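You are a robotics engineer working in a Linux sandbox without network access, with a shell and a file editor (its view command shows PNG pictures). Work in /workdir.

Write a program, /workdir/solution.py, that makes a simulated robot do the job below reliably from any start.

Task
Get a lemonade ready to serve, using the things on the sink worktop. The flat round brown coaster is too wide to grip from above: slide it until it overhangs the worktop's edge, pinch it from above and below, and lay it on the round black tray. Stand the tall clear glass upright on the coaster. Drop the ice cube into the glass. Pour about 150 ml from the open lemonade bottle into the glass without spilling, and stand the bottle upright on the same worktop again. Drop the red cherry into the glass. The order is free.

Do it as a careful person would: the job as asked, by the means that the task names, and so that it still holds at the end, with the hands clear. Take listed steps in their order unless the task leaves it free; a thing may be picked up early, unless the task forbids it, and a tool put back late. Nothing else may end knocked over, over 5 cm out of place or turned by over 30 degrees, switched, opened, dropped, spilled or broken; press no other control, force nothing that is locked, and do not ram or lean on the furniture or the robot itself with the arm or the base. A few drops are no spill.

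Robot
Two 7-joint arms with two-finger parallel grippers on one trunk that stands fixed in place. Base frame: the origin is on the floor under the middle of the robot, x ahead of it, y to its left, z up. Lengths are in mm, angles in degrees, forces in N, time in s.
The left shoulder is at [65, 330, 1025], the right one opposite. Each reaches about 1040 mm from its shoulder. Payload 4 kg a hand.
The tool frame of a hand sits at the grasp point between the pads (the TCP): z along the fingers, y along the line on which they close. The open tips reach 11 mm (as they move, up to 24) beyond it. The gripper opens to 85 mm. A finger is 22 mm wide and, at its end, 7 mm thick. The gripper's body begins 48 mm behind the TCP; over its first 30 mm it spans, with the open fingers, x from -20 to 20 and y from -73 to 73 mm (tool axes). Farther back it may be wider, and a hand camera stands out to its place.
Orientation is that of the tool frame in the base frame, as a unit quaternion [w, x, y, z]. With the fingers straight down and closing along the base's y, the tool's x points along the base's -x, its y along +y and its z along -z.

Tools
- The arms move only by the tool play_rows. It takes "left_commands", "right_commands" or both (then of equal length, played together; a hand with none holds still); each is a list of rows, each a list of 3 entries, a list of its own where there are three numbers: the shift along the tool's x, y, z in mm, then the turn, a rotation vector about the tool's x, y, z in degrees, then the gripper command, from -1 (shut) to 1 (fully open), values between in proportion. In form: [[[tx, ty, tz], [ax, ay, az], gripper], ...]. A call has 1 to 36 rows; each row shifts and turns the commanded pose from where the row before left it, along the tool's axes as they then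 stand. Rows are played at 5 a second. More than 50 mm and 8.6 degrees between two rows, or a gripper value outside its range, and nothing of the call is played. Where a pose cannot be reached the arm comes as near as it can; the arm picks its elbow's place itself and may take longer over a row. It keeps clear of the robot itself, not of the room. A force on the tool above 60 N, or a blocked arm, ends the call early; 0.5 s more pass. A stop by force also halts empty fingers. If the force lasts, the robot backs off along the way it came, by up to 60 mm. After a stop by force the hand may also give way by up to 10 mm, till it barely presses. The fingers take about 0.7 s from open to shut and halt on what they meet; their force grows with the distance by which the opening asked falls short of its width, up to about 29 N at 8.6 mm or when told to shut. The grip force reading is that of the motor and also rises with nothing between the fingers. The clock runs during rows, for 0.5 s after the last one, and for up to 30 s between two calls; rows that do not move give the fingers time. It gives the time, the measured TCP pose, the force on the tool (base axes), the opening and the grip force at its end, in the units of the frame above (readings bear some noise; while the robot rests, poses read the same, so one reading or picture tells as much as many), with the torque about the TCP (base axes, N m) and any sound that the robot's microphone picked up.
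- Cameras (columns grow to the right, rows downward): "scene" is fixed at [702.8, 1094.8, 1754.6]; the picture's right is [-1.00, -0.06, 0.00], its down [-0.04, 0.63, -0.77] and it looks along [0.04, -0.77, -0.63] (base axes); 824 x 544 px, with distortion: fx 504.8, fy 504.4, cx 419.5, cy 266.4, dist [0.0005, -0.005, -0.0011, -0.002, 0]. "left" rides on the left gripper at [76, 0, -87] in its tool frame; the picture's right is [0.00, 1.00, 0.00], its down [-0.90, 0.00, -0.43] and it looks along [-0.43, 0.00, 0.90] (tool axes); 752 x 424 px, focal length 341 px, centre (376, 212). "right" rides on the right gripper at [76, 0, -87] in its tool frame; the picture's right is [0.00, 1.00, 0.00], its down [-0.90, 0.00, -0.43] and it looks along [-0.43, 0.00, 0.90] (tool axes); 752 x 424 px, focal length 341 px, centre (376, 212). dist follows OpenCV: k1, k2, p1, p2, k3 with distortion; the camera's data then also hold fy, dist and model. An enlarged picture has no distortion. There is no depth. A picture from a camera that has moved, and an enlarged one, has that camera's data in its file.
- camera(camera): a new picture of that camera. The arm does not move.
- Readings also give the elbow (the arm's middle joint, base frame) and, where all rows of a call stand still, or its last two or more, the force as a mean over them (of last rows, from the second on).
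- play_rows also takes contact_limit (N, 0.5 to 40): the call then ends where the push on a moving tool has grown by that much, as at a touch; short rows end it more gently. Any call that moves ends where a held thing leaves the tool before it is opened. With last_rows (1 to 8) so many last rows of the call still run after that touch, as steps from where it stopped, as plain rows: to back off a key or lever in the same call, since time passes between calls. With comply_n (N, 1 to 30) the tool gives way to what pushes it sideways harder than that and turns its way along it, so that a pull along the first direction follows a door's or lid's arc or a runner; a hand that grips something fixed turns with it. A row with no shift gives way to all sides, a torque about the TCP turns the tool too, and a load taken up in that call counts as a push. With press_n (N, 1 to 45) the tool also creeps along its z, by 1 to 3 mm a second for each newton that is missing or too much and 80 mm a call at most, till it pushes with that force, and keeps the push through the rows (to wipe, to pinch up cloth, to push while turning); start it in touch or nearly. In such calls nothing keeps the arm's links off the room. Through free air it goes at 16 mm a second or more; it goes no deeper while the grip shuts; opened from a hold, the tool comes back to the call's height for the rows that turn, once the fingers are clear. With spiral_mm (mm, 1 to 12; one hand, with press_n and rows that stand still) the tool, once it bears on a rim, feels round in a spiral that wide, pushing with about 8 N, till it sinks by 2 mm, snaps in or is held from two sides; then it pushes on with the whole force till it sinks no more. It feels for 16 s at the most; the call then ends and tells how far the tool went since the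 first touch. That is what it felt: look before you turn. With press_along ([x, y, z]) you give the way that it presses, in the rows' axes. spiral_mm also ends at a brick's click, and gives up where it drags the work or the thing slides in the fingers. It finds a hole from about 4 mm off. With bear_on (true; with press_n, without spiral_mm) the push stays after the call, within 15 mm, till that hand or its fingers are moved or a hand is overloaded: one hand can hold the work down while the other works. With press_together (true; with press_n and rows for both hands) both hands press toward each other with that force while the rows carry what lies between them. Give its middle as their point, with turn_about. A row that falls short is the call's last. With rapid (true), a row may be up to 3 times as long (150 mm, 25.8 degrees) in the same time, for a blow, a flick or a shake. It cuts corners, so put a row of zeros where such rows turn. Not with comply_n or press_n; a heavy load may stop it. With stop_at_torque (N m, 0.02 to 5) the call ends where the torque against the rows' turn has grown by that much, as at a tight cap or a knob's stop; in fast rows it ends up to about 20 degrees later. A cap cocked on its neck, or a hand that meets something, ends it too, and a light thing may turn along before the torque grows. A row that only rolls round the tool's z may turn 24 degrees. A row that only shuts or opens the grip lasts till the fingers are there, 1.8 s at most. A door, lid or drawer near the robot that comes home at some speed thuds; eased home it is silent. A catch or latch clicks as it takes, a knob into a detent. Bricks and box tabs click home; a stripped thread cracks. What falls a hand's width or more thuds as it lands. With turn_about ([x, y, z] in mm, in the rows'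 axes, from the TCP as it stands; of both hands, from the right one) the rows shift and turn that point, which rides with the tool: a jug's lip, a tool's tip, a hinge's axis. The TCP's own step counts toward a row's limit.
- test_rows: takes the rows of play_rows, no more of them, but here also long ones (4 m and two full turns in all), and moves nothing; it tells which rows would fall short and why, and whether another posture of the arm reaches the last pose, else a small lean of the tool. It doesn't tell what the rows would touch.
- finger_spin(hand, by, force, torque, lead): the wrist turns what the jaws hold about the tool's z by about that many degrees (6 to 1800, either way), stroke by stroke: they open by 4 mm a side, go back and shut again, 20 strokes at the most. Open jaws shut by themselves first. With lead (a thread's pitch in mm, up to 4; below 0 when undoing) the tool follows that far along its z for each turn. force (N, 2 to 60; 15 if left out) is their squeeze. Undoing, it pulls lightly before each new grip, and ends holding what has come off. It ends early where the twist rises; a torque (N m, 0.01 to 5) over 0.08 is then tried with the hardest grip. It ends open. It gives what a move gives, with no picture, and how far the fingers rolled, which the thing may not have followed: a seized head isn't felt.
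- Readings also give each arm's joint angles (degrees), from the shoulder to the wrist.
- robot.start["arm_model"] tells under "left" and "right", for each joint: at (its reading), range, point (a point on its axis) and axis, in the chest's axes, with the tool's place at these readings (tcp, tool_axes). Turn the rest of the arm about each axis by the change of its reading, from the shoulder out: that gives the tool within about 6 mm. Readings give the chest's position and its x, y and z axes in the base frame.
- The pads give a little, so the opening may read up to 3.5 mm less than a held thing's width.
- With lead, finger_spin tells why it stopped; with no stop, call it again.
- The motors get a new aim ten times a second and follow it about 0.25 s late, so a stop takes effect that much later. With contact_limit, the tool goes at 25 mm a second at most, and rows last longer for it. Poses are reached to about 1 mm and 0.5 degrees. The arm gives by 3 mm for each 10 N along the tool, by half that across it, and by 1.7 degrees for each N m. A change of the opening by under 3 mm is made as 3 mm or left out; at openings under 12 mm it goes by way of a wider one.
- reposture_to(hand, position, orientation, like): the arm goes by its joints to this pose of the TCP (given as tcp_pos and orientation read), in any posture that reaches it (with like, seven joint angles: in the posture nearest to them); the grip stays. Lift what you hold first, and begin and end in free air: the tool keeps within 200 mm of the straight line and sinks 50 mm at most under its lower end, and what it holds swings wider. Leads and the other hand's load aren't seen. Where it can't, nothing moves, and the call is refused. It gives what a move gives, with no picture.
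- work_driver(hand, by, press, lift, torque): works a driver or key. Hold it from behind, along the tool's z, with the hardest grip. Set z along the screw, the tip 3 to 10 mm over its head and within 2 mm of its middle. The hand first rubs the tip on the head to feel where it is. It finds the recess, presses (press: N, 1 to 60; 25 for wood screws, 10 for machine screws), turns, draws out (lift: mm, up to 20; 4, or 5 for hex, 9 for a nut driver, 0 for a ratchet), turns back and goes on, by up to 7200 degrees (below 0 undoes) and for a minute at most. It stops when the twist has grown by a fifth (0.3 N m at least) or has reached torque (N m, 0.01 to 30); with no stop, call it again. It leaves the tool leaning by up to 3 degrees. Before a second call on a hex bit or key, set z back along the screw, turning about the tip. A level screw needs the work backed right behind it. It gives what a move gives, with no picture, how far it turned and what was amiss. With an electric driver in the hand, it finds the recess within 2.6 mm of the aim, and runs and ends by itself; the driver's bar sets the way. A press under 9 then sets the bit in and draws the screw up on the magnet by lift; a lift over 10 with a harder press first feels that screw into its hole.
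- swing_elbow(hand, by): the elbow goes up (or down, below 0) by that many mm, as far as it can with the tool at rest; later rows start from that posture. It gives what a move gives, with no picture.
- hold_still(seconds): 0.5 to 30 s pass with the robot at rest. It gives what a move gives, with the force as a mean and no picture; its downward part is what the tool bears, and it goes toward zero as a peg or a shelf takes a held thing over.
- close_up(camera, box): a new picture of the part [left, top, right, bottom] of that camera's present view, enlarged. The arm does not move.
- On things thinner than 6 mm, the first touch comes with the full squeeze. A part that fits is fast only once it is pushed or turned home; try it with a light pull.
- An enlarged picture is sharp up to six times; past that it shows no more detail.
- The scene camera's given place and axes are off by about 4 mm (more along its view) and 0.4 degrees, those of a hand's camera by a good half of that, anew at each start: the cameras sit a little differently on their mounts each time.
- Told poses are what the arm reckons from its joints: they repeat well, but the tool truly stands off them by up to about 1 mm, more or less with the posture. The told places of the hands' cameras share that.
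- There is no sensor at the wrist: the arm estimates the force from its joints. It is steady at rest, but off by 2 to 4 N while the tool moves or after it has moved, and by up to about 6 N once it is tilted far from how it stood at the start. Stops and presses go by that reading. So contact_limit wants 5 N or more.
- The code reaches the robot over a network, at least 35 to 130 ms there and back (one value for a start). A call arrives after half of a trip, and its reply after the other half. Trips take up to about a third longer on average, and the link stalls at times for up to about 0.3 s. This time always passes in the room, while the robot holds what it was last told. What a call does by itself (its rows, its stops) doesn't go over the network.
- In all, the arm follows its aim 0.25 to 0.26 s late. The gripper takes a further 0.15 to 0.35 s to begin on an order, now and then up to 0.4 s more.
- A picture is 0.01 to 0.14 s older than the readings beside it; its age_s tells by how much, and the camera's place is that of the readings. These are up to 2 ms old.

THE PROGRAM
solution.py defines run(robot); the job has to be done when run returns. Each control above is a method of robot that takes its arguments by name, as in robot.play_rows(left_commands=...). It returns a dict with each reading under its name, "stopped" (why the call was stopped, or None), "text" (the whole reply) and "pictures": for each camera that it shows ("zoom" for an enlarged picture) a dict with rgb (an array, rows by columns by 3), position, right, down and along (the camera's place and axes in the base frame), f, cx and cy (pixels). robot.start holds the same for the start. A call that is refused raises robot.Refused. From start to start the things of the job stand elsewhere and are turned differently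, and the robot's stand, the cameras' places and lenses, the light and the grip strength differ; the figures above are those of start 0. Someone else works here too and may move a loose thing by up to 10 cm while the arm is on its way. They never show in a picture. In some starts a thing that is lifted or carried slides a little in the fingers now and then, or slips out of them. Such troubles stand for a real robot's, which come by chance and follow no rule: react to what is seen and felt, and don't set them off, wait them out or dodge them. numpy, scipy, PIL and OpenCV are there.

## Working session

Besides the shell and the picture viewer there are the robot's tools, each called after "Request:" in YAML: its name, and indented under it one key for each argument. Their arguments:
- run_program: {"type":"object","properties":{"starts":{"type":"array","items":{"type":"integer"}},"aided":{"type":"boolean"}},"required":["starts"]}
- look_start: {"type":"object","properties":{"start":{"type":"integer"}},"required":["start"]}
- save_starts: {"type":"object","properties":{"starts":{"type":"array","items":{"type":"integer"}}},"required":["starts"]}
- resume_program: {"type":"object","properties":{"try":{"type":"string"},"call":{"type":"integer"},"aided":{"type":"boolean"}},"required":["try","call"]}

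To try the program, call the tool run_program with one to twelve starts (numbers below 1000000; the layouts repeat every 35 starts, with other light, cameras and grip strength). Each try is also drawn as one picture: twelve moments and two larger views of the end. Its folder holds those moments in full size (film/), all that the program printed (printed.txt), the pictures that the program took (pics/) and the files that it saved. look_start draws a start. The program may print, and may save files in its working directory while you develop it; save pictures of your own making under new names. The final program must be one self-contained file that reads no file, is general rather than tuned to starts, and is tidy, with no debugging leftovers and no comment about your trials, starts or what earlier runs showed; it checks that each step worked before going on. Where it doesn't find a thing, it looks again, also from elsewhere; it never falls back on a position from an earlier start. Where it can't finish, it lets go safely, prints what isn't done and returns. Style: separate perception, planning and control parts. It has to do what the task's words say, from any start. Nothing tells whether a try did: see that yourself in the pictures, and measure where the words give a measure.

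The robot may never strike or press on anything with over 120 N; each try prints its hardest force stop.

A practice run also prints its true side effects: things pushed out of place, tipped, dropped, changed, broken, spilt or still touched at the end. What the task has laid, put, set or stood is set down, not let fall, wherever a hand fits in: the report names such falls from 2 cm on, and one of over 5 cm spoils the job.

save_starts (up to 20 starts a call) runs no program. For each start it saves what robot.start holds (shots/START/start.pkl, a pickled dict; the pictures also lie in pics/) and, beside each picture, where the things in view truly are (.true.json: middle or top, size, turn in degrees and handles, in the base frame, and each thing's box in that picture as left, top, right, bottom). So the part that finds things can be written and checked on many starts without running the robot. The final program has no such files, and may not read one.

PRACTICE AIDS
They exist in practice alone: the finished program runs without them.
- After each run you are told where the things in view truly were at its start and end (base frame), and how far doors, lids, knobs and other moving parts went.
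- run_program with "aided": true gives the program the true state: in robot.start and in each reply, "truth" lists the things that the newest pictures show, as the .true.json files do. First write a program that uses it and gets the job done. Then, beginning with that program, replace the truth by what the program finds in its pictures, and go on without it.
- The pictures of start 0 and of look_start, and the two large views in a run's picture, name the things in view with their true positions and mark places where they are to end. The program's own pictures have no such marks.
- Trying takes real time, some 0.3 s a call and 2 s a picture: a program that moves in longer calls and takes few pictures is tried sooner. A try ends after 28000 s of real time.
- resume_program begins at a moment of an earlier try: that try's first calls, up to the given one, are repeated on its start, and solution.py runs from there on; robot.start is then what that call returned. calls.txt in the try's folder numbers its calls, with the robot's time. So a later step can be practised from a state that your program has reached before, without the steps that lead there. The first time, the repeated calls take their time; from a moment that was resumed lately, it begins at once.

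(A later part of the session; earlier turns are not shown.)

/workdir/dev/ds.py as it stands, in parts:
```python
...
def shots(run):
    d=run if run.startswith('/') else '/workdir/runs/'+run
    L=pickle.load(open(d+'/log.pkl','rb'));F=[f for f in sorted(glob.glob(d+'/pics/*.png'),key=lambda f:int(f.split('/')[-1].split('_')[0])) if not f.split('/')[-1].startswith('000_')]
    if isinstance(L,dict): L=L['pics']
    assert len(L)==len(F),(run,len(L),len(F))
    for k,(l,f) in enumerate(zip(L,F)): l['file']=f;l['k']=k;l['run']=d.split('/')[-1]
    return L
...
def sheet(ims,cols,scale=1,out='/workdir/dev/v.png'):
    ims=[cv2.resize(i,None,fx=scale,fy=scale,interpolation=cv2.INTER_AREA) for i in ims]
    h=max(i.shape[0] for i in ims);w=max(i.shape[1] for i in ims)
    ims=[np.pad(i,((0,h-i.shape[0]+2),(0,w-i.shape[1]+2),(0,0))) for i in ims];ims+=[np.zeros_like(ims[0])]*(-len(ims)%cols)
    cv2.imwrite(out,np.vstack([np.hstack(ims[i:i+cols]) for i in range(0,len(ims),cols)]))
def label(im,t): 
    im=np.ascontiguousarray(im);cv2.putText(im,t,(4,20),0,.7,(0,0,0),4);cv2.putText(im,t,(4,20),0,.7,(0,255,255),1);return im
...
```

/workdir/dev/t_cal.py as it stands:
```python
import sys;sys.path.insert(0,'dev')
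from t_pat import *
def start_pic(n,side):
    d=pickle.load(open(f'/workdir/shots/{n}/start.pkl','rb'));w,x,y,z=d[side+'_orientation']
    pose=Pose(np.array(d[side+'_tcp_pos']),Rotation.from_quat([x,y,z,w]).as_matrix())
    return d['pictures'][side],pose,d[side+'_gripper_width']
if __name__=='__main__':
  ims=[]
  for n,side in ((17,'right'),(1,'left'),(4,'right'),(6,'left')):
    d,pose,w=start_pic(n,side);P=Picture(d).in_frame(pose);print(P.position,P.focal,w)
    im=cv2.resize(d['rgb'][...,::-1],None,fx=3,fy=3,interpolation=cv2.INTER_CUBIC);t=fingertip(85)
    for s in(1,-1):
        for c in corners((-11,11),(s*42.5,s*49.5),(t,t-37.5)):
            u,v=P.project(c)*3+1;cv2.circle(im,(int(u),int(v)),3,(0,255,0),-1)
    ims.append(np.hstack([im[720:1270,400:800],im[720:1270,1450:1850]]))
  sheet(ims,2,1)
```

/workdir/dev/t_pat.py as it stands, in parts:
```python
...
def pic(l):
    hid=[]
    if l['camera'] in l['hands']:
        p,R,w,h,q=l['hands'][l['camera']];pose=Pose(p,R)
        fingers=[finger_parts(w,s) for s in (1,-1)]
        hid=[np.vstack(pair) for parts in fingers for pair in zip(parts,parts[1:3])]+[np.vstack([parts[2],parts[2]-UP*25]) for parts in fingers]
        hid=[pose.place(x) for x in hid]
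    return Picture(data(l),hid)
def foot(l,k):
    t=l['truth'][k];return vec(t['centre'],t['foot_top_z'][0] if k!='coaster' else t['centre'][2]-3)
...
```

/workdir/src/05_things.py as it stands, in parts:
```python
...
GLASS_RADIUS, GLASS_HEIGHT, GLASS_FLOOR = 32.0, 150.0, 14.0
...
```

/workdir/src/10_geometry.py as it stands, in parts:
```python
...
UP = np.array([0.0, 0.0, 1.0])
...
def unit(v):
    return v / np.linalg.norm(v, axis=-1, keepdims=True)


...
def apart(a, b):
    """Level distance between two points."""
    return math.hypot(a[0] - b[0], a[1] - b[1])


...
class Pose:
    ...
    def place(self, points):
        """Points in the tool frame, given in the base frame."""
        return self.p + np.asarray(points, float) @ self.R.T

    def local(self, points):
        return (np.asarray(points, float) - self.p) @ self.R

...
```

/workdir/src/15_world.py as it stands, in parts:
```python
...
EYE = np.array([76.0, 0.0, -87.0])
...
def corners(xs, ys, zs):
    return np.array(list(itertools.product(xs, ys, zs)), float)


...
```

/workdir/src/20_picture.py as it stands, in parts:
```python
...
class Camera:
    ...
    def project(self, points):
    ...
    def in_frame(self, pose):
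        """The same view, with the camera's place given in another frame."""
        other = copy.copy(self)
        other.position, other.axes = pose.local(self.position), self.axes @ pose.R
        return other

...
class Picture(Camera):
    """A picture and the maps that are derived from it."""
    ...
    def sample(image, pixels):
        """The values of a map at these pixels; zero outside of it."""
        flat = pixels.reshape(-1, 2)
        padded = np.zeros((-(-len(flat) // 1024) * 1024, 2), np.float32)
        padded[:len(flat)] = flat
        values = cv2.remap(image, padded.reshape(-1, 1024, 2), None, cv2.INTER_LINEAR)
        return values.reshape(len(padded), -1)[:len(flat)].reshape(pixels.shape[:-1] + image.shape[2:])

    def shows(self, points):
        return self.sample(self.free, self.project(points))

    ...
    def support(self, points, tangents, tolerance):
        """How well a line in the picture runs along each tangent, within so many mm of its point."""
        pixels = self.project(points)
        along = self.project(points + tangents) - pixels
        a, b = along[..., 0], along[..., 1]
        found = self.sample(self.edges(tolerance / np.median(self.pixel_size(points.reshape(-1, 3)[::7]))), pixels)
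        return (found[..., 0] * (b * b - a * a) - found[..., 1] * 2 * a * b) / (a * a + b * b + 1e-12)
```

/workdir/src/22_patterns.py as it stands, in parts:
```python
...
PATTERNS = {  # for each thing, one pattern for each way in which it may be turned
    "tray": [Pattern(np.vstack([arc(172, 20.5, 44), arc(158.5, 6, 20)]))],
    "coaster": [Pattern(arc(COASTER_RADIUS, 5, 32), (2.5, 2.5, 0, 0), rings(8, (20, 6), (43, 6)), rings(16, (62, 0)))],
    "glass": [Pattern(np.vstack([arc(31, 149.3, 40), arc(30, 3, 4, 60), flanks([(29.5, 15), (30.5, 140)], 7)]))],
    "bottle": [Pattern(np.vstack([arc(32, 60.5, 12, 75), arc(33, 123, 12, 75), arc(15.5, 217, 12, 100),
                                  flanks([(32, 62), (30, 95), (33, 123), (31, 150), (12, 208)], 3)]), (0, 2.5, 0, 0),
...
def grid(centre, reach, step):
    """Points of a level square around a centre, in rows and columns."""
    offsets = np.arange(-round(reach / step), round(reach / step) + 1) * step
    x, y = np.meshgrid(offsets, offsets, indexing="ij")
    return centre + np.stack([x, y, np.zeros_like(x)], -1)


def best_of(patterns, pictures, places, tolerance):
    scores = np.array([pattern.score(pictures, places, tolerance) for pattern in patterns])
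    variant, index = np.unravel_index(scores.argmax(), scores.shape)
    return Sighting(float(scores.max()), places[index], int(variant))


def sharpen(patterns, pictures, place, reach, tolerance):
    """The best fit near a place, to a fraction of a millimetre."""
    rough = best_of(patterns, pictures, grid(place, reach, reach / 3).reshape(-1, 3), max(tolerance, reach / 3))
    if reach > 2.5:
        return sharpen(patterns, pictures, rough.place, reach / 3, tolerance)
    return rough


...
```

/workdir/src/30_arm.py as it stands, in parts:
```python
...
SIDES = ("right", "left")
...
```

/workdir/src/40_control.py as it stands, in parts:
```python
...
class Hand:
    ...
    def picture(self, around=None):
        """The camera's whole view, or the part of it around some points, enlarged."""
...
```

View /workdir/dev/v.png

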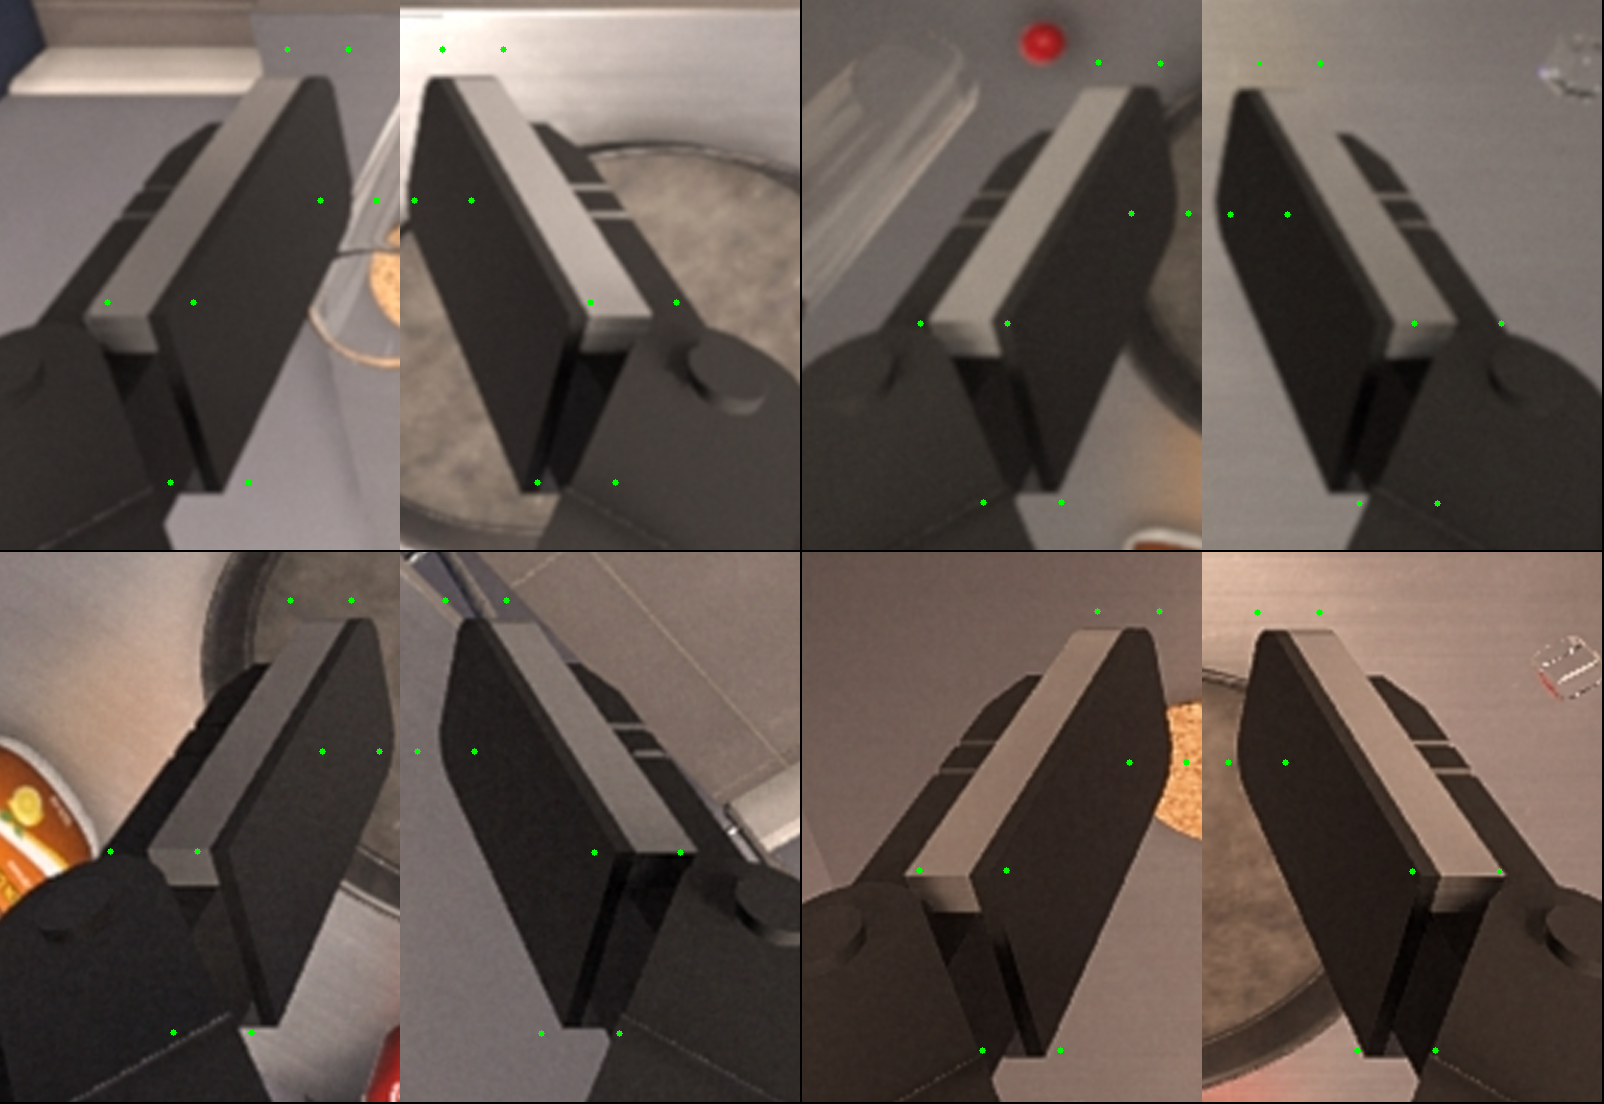

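```bash
cd /workdir; export OMP_NUM_THREADS=1; cat > dev/t_cal2.py <<'E'
import sys;sys.path.insert(0,'dev')
from t_cal import *
L=shots('009_start17')
for s in('left','right'):
    E=np.array([Pose(*l['hands'][s][:2]).local(l['position']) for l in L if l['camera']==s]);print(s,E.mean(0).round(2),E.std(0).round(2))
def pad_lines(rear=-26.4,front=8.0,inner=42.6,plate=43.9,outer=50.0,top=11.0,bot=-11.0):
    lines=[]
    def add(a,b,n):
        a,b=np.array(a,float),np.array(b,float)
        for s in(1,-1):
            for k in range(n): lines.append([(a+(b-a)*(k+.5)/n)*[1,s,1],unit(b-a)*[1,s,1]])
    add((top,plate,rear),(top,plate,front),8);add((top,outer,rear),(top,outer,front),6);add((bot,inner,rear),(bot,inner,front),8)
    add((top,inner+.5,front),(top,outer-1,front),4);add((bot,inner+.5,rear),(bot,inner+3,rear),2);add((top,plate+1,rear),(top,outer-1,rear),3)
    return np.array(lines)
def fit(P,lines):
    best=np.zeros(3)
    for step,tol in((2.,1.0),(.7,.5),(.25,.25)):
        o=best+step*corners(*[np.arange(-4,5) if step==2 else np.arange(-3,4)]*3)
        s=P.support(lines[:,0]-o[:,None],lines[:,1],tol).mean(1);best=o[s.argmax()]
    return best,s.max()
if __name__=='__main__':
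    PS=[]
    for n in range(35):
        for side in SIDES:
            d,pose,w=start_pic(n,side);PS.append(Picture(d).in_frame(pose))
    par=dict(rear=-26.4,front=8.0,inner=42.6,plate=43.9,outer=50.0,top=11.0,bot=-11.0)
    for it in range(3):
        lines=pad_lines(**par);F=[fit(P,lines) for P in PS];O=np.array([f[0] for f in F]);print(par,'\n mean',O.mean(0).round(2),'sd',O.std(0).round(2),'score',np.percentile([f[1] for f in F],[0,5,50]).round(2))
        O=O-O.mean(0)
        for rep in range(2):
          for k in par:
            c=par[k]+np.arange(-2,2.01,.1);sc=[]
            for v in c:
                l=pad_lines(**{**par,k:v});sc.append(np.mean([P.support(l[:,0]-o,l[:,1],.25).mean() for P,o in zip(PS[::2],O[::2])]))
            par[k]=round(float(c[np.argmax(sc)]),1)
    print(np.round([f[0] for f in F],1)[[2,3,8,9,12,13,34,35]], np.abs(O).max(0))
E
python3 dev/t_cal2.py
```

```text
left [ 75.41   0.43 -86.82] [0.2  0.21 0.35]
right [ 76.49  -0.68 -87.05] [0.62 0.33 0.39]
{'rear': -26.4, 'front': 8.0, 'inner': 42.6, 'plate': 43.9, 'outer': 50.0, 'top': 11.0, 'bot': -11.0} 
 mean [ 0.55 -0.22 -0.21] sd [1.74 1.54 2.25] score [0.73 0.75 0.8 ]
{'rear': -26.6, 'front': 7.2, 'inner': 42.4, 'plate': 43.8, 'outer': 49.0, 'top': 11.0, 'bot': -10.7} 
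 mean [-0.03 -0.21  0.08] sd [1.71 1.53 2.22] score [0.81 0.84 0.9 ]
{'rear': -26.7, 'front': 7.1, 'inner': 42.4, 'plate': 43.8, 'outer': 49.0, 'top': 11.0, 'bot': -10.6} 
 mean [-0.02 -0.21 -0.  ] sd [1.71 1.53 2.22] score [0.82 0.85 0.9 ]
[[ 1.6 -2.2 -1.3]
 [ 2.   1.8 -2.4]
 [ 0.2 -2.2 -0.7]
 [ 2.2 -0.2 -2. ]
 [ 1.3 -2.4 -1.3]
 [-1.6  0.4  1.6]
 [ 0.2  2.   0.8]
 [ 0.7 -1.8 -2. ]] [4.01571429 4.74142857 5.75214286]
```

```bash
cd /workdir; export OMP_NUM_THREADS=1; cat > dev/t_cal3.py <<'E'
import sys;sys.path.insert(0,'dev')
from t_cal import *
exec(open('dev/t_cal2.py').read().split("def pad_lines")[1].join(["def pad_lines",""]).split("if __name__")[0])
lines=pad_lines(**{'rear': -26.7, 'front': 7.1, 'inner': 42.4, 'plate': 43.8, 'outer': 49.0, 'top': 11.0, 'bot': -10.6})
R={0:[],1:[],2:[]}
for n in (17,1,4,6):
    off={}
    for s in SIDES:
        d,pose,w=start_pic(n,s);P=Picture(d).in_frame(pose);P.position=EYE;off[s]=fit(P,lines)[0]
    print(n,off);L=shots(f'009_start{n}')
    for l,z in zip(L,L[1:]):
        if ':' not in l['tag'] or l['tool']!='camera' or z['tool']!='close_up' or l['tag'] in('stand:coaster','drop:ice','drop:cherry'): continue
        name=l['tag'].split(':')[1];tr=foot(l,name);pose=Pose(*l['hands'][l['camera']][:2]);e=[]
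        P=[pic(l),pic(z)];given=P[0].position
        for v,pos in enumerate((given,given+pose.R@off[l['camera']],pose.place(EYE+off[l['camera']]))):
            for p in P: p.position=pos
            b=sharpen(PATTERNS[name],P,tr,18 if name!='ice' else 6,1.0);e.append((b.place-tr)[:2]);R[v].append(np.linalg.norm(e[-1]))
        if max(map(np.linalg.norm,e[1:]))>2.5: print(l['k'],l['tag'],*np.round(e,1))
for v in R: print(v,np.percentile(R[v],[50,75,90,100]).round(1))
E
python3 dev/t_cal3.py
```

```text
17 {'right': array([-0.7 ,  2.95,  0.  ]), 'left': array([ 0.45, -2.  , -1.75])}
27 lay_coaster:tray [4.  6.7] [0.7 4. ] [0.7 2.7]
29 lay_coaster:coaster [6. 4.] [2.7 2.7] [2.  1.3]
47 approach:cherry [0.7 4.7] [2. 2.] [1.3 0.7]
49 approach:cherry [0. 4.] [2. 2.] [1.3 0. ]
59 pour:glass [13.3  3.3] [10.   0.7] [7.3 0. ]
1 {'right': array([ 0.95, -1.3 , -2.5 ]), 'left': array([ 1.75,  1.3 , -2.  ])}
19 approach:coaster [-2.  -3.3] [-2. -2.] [-1.3 -2. ]
21 lay_coaster:tray [-4.  2.] [-4.  2.] [-3.3  2. ]
23 lay_coaster:coaster [-4. -2.] [-2. -2.] [-2.  -1.3]
4 {'right': array([-1.05, -1.55, -1.8 ]), 'left': array([ 2.  , -0.45, -1.75])}
21 lay_coaster:tray [0.7 0. ] [0. 4.] [-0.7  2. ]
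23 lay_coaster:coaster [1.3 0.7] [1.3 2.7] [0.7 2. ]
25 approach:glass [ 2.  -0.7] [2. 2.] [0.7 2.7]
27 approach:glass [2.  0.7] [2.  3.3] [0.7 4. ]
33 approach:ice [ 6.  -6.7] [ 6.  -4.7] [ 5.3 -4.7]
35 approach:ice [ 6.  -6.7] [ 6.  -4.7] [2. 2.]
37 drop:glass [0.7 0.7] [0.7 3.3] [0.  2.7]
45 recover:cherry [2.  1.3] [0.7 2.7] [0. 2.]
6 {'right': array([-0.25, -1.75, -2.  ]), 'left': array([-1.75, -0.25,  1.75])}
33 lay_coaster:tray [-1.3  1.3] [-0.7  2.7] [-0.7  2. ]
35 lay_coaster:coaster [0.7 0. ] [1.3 1.3] [2. 2.]
43 stand:glass [1.3 0. ] [-1.3  0. ] [-2.7 -0.7]
55 approach:cherry [4.  1.3] [1.3 0.7] [2.7 1.3]
61 approach:bottle [0. 2.] [0.  2.7] [1.3 3.3]
63 approach:bottle [0. 2.] [0. 2.] [0.7 2.7]
65 pour:glass [-2.  -1.3] [-4.7 -2. ] [-7.3 -5.3]
69 stand:bottle [0.7 2. ] [0. 2.] [2.  3.3]
0 [ 2.   2.7  4.5 13.7]
1 [ 1.5  2.4  3.8 10. ]
2 [1.5 2.4 2.9 9.1]
```

```bash
cd /workdir; cat dev/exp2.py | head -60; cut -c1-140 runs/008_start0/printed.txt | sed -n '1,200p' | awk 'NR<12 || NR%3==0' | head -50; ls -l --time-style=full-iso runs/008_start0/pics/*.png | awk '{print $7,$9}' | tail -5
```

```text
def hzoom(robot,H_,X,r):
    P=H_.pose
    p=dict(position=P.place([76,0,-87]),right=P.R@[0,1,0],down=P.R@[-0.9035,0,-0.4285],along=P.R@[-0.4285,0,0.9035],f=341.1,cx=376,cy=212)
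    u,v,z=proj(p,X);h=r*p['f']/z
    u=np.clip(u,1.77*h,752-1.77*h);v=np.clip(v,h,424-h)
    return robot.close_up(camera=H_.side,box=[int(u-h*1.77),int(v-h),int(u+h*1.77),int(v+h)])
def run(robot):
    SCENE[0]=robot.camera(camera='scene')['pictures']['scene']
    R=H(robot,'right');L=H(robot,'left');L.g=-1
    g=np.array([769,50,920.])
    R.go(Pose(vec(g-heading(50)*170,1035),aim(50,0)))
    az=-10;d=heading(az-90)
    lip=np.array([133,11,0.])
    def at(t,h=22):
        return holding(lip,vec(g-d*8,1070+h),turn(heading(az),t)@aim(az,0))
    L.go(Pose(vec(g-d*170,1055),aim(az,0)),step=20,deg=4)
    robot.camera(camera='right')
    L.go(at(30,70),at(45,50),at(60,30),step=15,deg=4)
    for t in (60,66,70,73,76,78,80,82,84,86,88,90):
        L.go(at(t),deg=1)
        L.still(3);L.still(1)
        print('tilt',t);truth(robot.camera(camera='right'),'lemonade bottle')
        if t in (76,84,90): zoom(robot,g+UP*100,130)
    L.go(at(70),at(60,30),at(45,50),at(30,70),Pose(vec(g-d*170,1055),aim(az,0)),step=15,deg=4);L.still(2)
    robot.camera(camera='right');robot.camera(camera='left');zoom(robot,g+UP*80,100)
    for pitch in (0,20,40):
        R.go(holding(np.array([76,0,-87.])+np.array([-0.4285,0,0.9035])*300,g+UP*75,aim(50,pitch)))
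        hzoom(robot,R,g+UP*75,95)
 117.5 r go         [659.1, -79.5, 1036.2] F [1.4, -3.8, -3.0] T [0.21, -0.58, 0.53] w 84.8 0.1 q [-10, 45, -17, 116, 52, -67, -8]  
 121.9 l go         [799.8, 218.5, 1055.7] F [1.0, 0.2, -0.4] T [0.63, 0.29, -0.08] w 58.0 28.1 q [-24, 57, -52, 107, -1, -61, 42]  
 125.8 l go         [791.5, 175.9, 1042.1] F [0.9, 0.7, -0.1] T [0.62, 0.11, -0.3] w 58.0 28.3 q [-5, 49, -28, 108, -4, -64, 82]  
 126.8 l go         [791.4, 176.8, 1035.0] F [2.2, -0.2, 0.8] T [0.73, 0.38, 0.15] w 58.0 28.0 q [-5, 50, -27, 108, -3, -66, 82]  
 130.4 l still      [791.5, 176.9, 1035.3] F [2.16, -0.21, 0.8] T [0.73, 0.38, 0.13] w 58.0 27.9 q [-5, 50, -27, 108, -3, -66, 82]  
 132.1 l still      [791.5, 176.9, 1035.3] F [2.12, -0.23, 0.85] T [0.73, 0.38, 0.14] w 58.0 28.0 q [-5, 50, -27, 108, -3, -66, 82]  
tilt 60
   truth {'name': 'lemonade bottle', 'centre': [789.0, 163.0, 1044.0], 'size': [66.0, 66.0, 233.0], 'yaw': -33.0, 'tilt': 60, 'foot_top_z': 
 134.0 l go         [791.7, 182.5, 1048.3] F [1.2, -0.2, -1.5] T [0.5, 0.03, -0.19] w 58.0 28.2 q [-4, 47, -25, 108, -3, -63, 85]  
 137.6 l still      [791.8, 182.2, 1048.4] F [1.2, -0.14, -1.42] T [0.51, 0.03, -0.2] w 58.0 28.7 q [-4, 47, -25, 108, -3, -63, 85]  
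 139.3 l still      [791.7, 182.1, 1048.4] F [1.19, -0.12, -1.44] T [0.51, 0.03, -0.2] w 58.0 28.0 q [-4, 47, -25, 108, -3, -63, 85]  
tilt 66
 144.6 l still      [793.0, 185.2, 1056.8] F [1.97, -0.78, -0.89] T [0.48, 0.06, -0.07] w 58.0 27.9 q [-4, 46, -23, 108, -3, -63, 88]  
   truth {'name': 'lemonade bottle', 'centre': [791.0, 170.0, 1063.0], 'size': [66.0, 66.0, 233.0], 'yaw': -26.0, 'tilt': 70, 'foot_top_z': 
 152.8 l still      [793.0, 186.1, 1064.1] F [0.93, -1.54, 0.37] T [0.6, 0.19, 0.03] w 58.0 28.8 q [-3, 45, -22, 108, -3, -61, 90]  
 154.4 l go         [793.6, 186.8, 1070.0] F [1.6, 0.2, -0.1] T [0.5, 0.09, -0.25] w 58.0 28.9 q [-2, 44, -21, 108, -3, -60, 92]  
tilt 76
 164.8 l still      [792.8, 188.6, 1074.9] F [1.3, 0.31, -1.07] T [0.52, 0.11, -0.27] w 58.0 28.3 q [-2, 43, -20, 108, -3, -60, 93]  
   truth {'name': 'lemonade bottle', 'centre': [791.0, 173.0, 1078.0], 'size': [66.0, 66.0, 233.0], 'yaw': -20.0, 'tilt': 78, 'foot_top_z': 
 172.8 l still      [794.0, 188.8, 1080.0] F [1.5, 0.93, 0.1] T [0.5, 0.22, -0.4] w 58.0 28.4 q [-2, 42, -20, 107, -3, -59, 95]  
 174.1 l go         [793.6, 188.7, 1085.1] F [1.3, -0.4, -1.7] T [0.51, -0.08, -0.02] w 58.0 28.2 q [-1, 41, -19, 107, -4, -58, 96]  
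tilt 82
 184.1 l still      [792.8, 189.3, 1088.6] F [2.93, 0.19, -0.96] T [0.49, 0.01, -0.17] w 58.0 28.4 q [-2, 41, -19, 107, -4, -57, 98]  
   truth {'name': 'lemonade bottle', 'centre': [791.0, 174.0, 1091.0], 'size': [66.0, 66.0, 233.0], 'yaw': -16.0, 'tilt': 84, 'foot_top_z': 
 192.5 l still      [793.0, 189.5, 1093.9] F [0.09, 0.46, 0.05] T [0.51, 0.06, -0.32] w 58.0 28.3 q [-1, 40, -18, 107, -4, -57, 100]  
 193.7 l go         [794.3, 189.1, 1098.9] F [2.3, 1.2, -0.3] T [0.56, -0.11, -0.44] w 58.0 27.7 q [-1, 40, -18, 107, -4, -56, 101]  
tilt 88
 203.9 l still      [793.3, 188.5, 1103.0] F [1.22, 1.27, -0.13] T [0.65, 0.01, -0.26] w 58.0 27.5 q [0, 39, -17, 107, -4, -55, 103]  
   truth {'name': 'lemonade bottle', 'centre': [791.0, 173.0, 1103.0], 'size': [66.0, 66.0, 233.0], 'yaw': -11.0, 'tilt': 90, 'foot_top_z': 
 215.1 r go         [651.0, -91.5, 1046.7] F [1.0, -5.2, -3.1] T [-0.05, -0.39, 0.52] w 84.8 0.1 q [-12, 43, -17, 117, 53, -68, -10]  
00:00:00.000000000 runs/008_start0/pics/166_left.png
00:00:00.000000000 runs/008_start0/pics/167_zoom.png
00:00:00.000000000 runs/008_start0/pics/170_zoom.png
00:00:00.000000000 runs/008_start0/pics/172_zoom.png
00:00:00.000000000 runs/008_start0/pics/174_zoom.png
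```

```bash
cd /workdir; ls runs/008_start0/pics | grep png | tr '\n' ' '; python3 - <<'E'
import sys;sys.path.insert(0,'dev')
from ds import *
d='/workdir/runs/008_start0/pics/'
ims=[label(cv2.imread(d+f'{k}_right.png')[60:400,230:520].copy(),str(k)) for k in (107,137,141,146,152,156,161,165)]
sheet(ims,4,1.3)
E
```

```text
097_scene.png 098_scene.png 101_right.png 107_right.png 112_right.png 117_right.png 122_right.png 126_right.png 127_zoom.png 132_right.png 137_right.png 141_right.png 146_right.png 147_zoom.png 152_right.png 156_right.png 161_right.png 162_zoom.png 165_right.png 166_left.png 167_zoom.png 170_zoom.png 172_zoom.png 174_zoom.png 
```

View /workdir/dev/v.png

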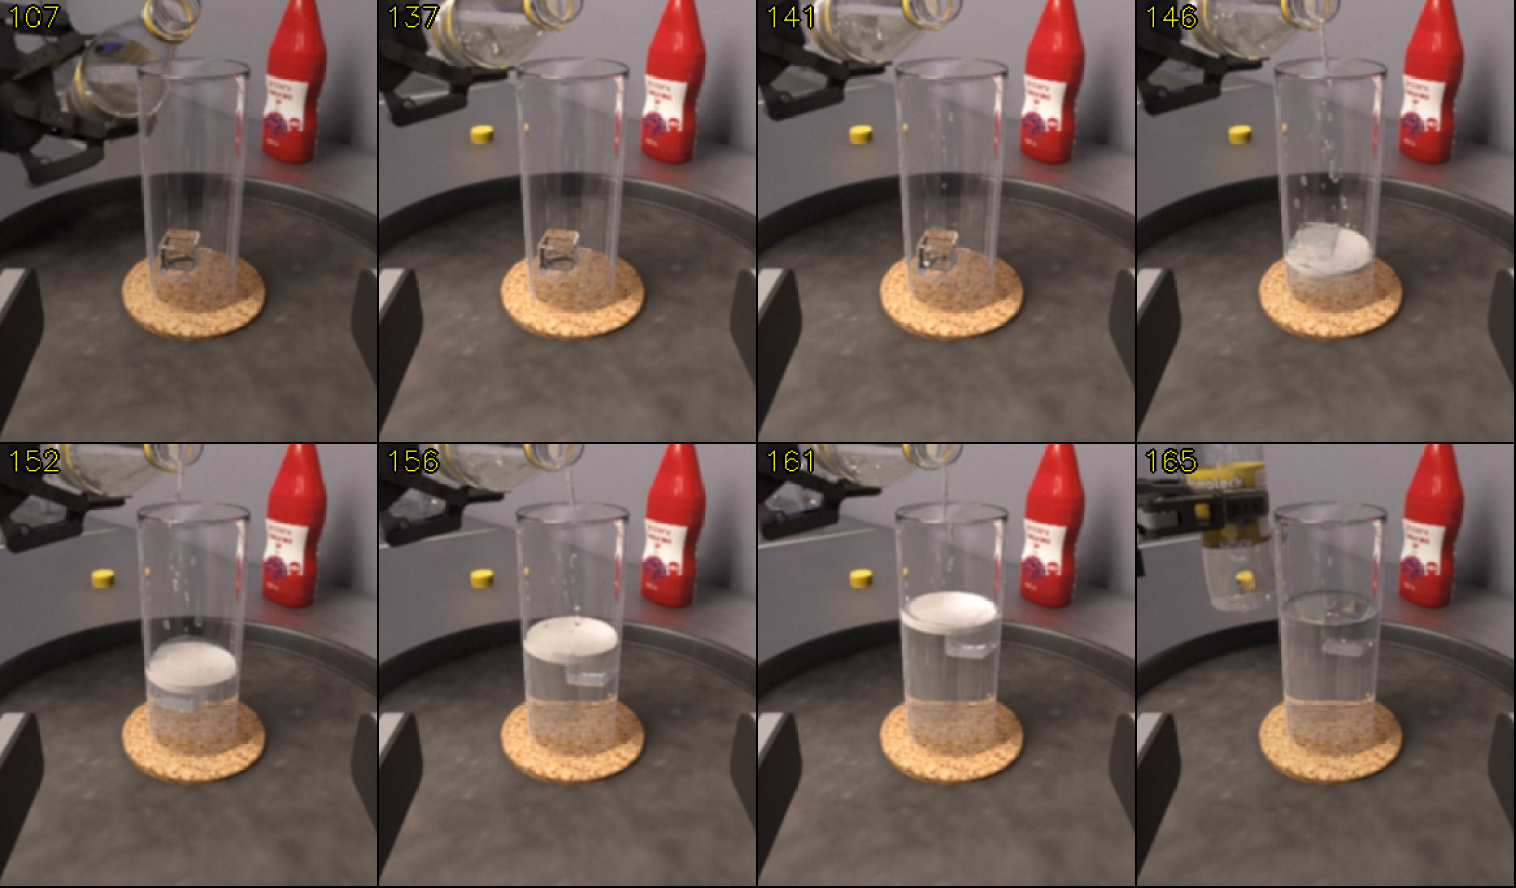

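```bash
cd /workdir; python3 - <<'E'
import sys;sys.path.insert(0,'dev')
from ds import *
ims=[]
for run,ks in (('009_start17',(43,45,51,53)),('009_start6',(49,51,57,59))):
    L=shots(run)
    ims+=[label(cv2.imread(L[k]['file'])[100:424,200:552].copy(),str(k)+L[k]['tag']) for k in ks]
sheet(ims,4,1.1)
E
```

```text
(no output)
```

View /workdir/dev/v.png

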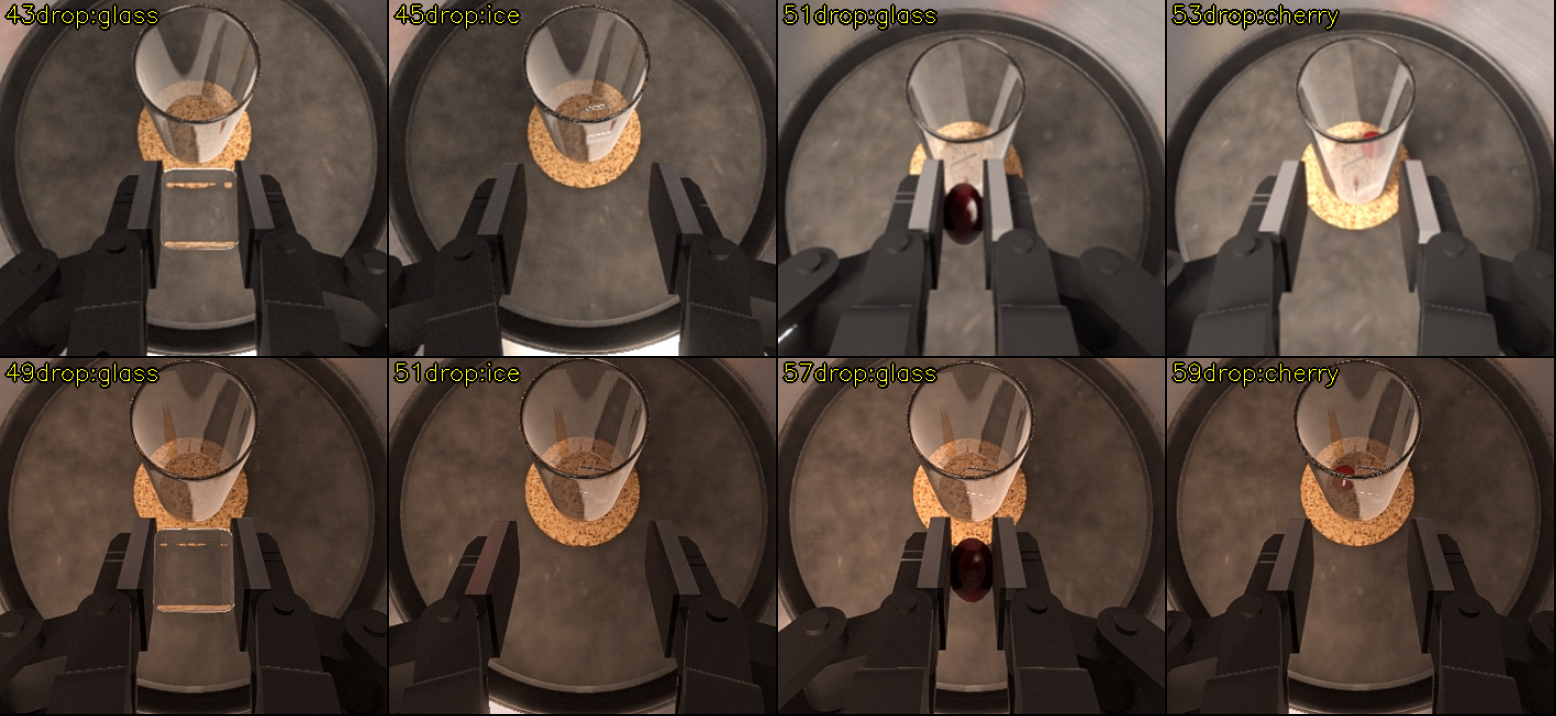

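```bash
cd /workdir; export OMP_NUM_THREADS=1; cat > dev/t_new.py <<'E'
import sys;sys.path.insert(0,'dev')
from t_pat import *
def novelty(before,after,glass):
    patch=grid(glass+UP*(GLASS_FLOOR+12),24,.6);inside=np.linalg.norm((patch-glass)[...,:2],axis=-1)<22
    def detail(picture,points):
        logs=picture.sample(picture.logs,picture.project(points));return logs-cv2.GaussianBlur(logs,(0,0),8)
    new=detail(after,patch);inside=inside&(before.shows(patch)>.5)&(after.shows(patch)>.5)
    d=np.min([cv2.GaussianBlur(((new-detail(before,patch+s))**2).mean(2),(0,0),2) for s in grid(np.zeros(3),1.5,.5).reshape(-1,3)],0)[inside]
    return np.sqrt(np.percentile(d,97)/np.percentile(d,25)),np.sqrt(np.percentile(d,97)),inside.mean()
for run in sys.argv[1:]:
    L=shots(run);Z=[l for l in L if l['tag'].startswith('drop:') and l['tool']=='close_up']
    for a,b in zip(Z,Z[1:]):
        if a['camera']==b['camera']: print(run,a['k'],a['tag'],b['tag'],np.round(novelty(pic(a),pic(b),foot(b,'glass')),3),np.round(b['position']-a['position']))
E
python3 dev/t_new.py 009_start{1,4,6,17}
```

```text
009_start1 38 drop:glass drop:ice [9.111 0.298 0.641] [-1.  1.  4.]
009_start4 38 drop:glass drop:ice [12.066  0.289  0.641] [-1. -0.  1.]
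009_start6 50 drop:glass drop:ice [10.494  0.246  0.641] [-0. -2. -1.]
009_start6 52 drop:ice drop:glass [12.416  0.251  0.641] [-2. -1.  3.]
009_start6 58 drop:glass drop:cherry [9.962 0.305 0.641] [ 2. -0. -0.]
009_start17 44 drop:glass drop:ice [6.736 0.254 0.641] [ 1. -0.  1.]
009_start17 52 drop:glass drop:cherry [8.036 0.305 0.577] [ 1. -0. -0.]
```

```bash
cd /workdir; export OMP_NUM_THREADS=1; cat > dev/t_new2.py <<'E'
import sys;sys.path.insert(0,'dev')
from t_pat import *
for run in sys.argv[1:]:
    L=shots(run)
    for l,z in zip(L,L[1:]):
        if l['tool']=='camera' and z['tool']=='close_up' and l['tag'] in('stand:glass','drop:glass','drop:ice','drop:cherry','pour:glass'):
            g=foot(l,'glass');P=[pic(z)];out=[]
            for name in('ice','cherry'):
                G=np.vstack([grid(g+UP*h,12 if name=='ice' else 20,2).reshape(-1,3) for h in((14,) if name=='ice' else (14,26,38,50))])
                pats=[replace(p,tint=None) for p in PATTERNS[name]] if name=='ice' else PATTERNS[name]
                b=best_of(pats,P,G,1.);out.append('%s %.2f %s in=%d'%(name,b.score,np.round(b.place-g),name in l['truth'] and apart(foot(l,name),g)<25 and foot(l,name)[2]<1000))
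            print(run,l['k'],l['tag'],*out)
E
python3 dev/t_new2.py 009_start{1,4,6,17}
```

```text
009_start1 31 stand:glass ice 0.16 [-10.  12.  14.] in=0 cherry 0.10 [-10. -18.  38.] in=0
009_start1 37 drop:glass ice 0.23 [ 8. -8. 14.] in=0 cherry 0.22 [ 0.  0. 50.] in=0
009_start1 39 drop:ice ice 0.20 [  0. -10.  14.] in=1 cherry 0.19 [10.  4. 26.] in=0
009_start4 31 stand:glass ice 0.19 [ 4. -8. 14.] in=0 cherry 0.12 [ 0. -6. 38.] in=0
009_start4 37 drop:glass ice 0.18 [ 2. 12. 14.] in=0 cherry 0.22 [ 2.  0. 50.] in=0
009_start4 39 drop:ice ice 0.19 [-4. -8. 14.] in=1 cherry 0.18 [16. -4. 14.] in=0
009_start6 43 stand:glass ice 0.24 [-12.   2.  14.] in=0 cherry 0.09 [-18.  -6.  38.] in=0
009_start6 49 drop:glass ice 0.34 [-12. -12.  14.] in=0 cherry 0.15 [ 2. -6. 50.] in=0
009_start6 51 drop:ice ice 0.20 [-10. -10.  14.] in=1 cherry 0.13 [14. 10. 14.] in=0
009_start6 57 drop:glass ice 0.31 [-10. -10.  14.] in=1 cherry 0.15 [ 10. -10.  50.] in=0
009_start6 59 drop:cherry ice 0.23 [-10. -10.  14.] in=1 cherry 0.30 [12. 12. 14.] in=1
009_start6 65 pour:glass ice 0.25 [ -8. -12.  14.] in=1 cherry 0.22 [  0. -14.  14.] in=1
009_start17 17 stand:glass ice 0.31 [10.  4. 14.] in=0 cherry 0.05 [  6. -20.  50.] in=0
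009_start17 37 stand:glass ice 0.18 [ 8.  8. 14.] in=0 cherry 0.09 [-16.   4.  38.] in=0
009_start17 43 drop:glass ice 0.20 [-10.  10.  14.] in=0 cherry 0.17 [ 0. -2. 50.] in=0
009_start17 45 drop:ice ice 0.19 [12. -4. 14.] in=1 cherry 0.16 [12.  2. 26.] in=0
009_start17 51 drop:glass ice 0.38 [-6. -2. 14.] in=1 cherry 0.22 [-20. -16.  26.] in=0
009_start17 53 drop:cherry ice 0.21 [10. -8. 14.] in=1 cherry 0.26 [20. 12. 26.] in=1
009_start17 59 pour:glass ice 0.35 [10. -8. 14.] in=1 cherry 0.41 [-6.  2. 50.] in=1
```

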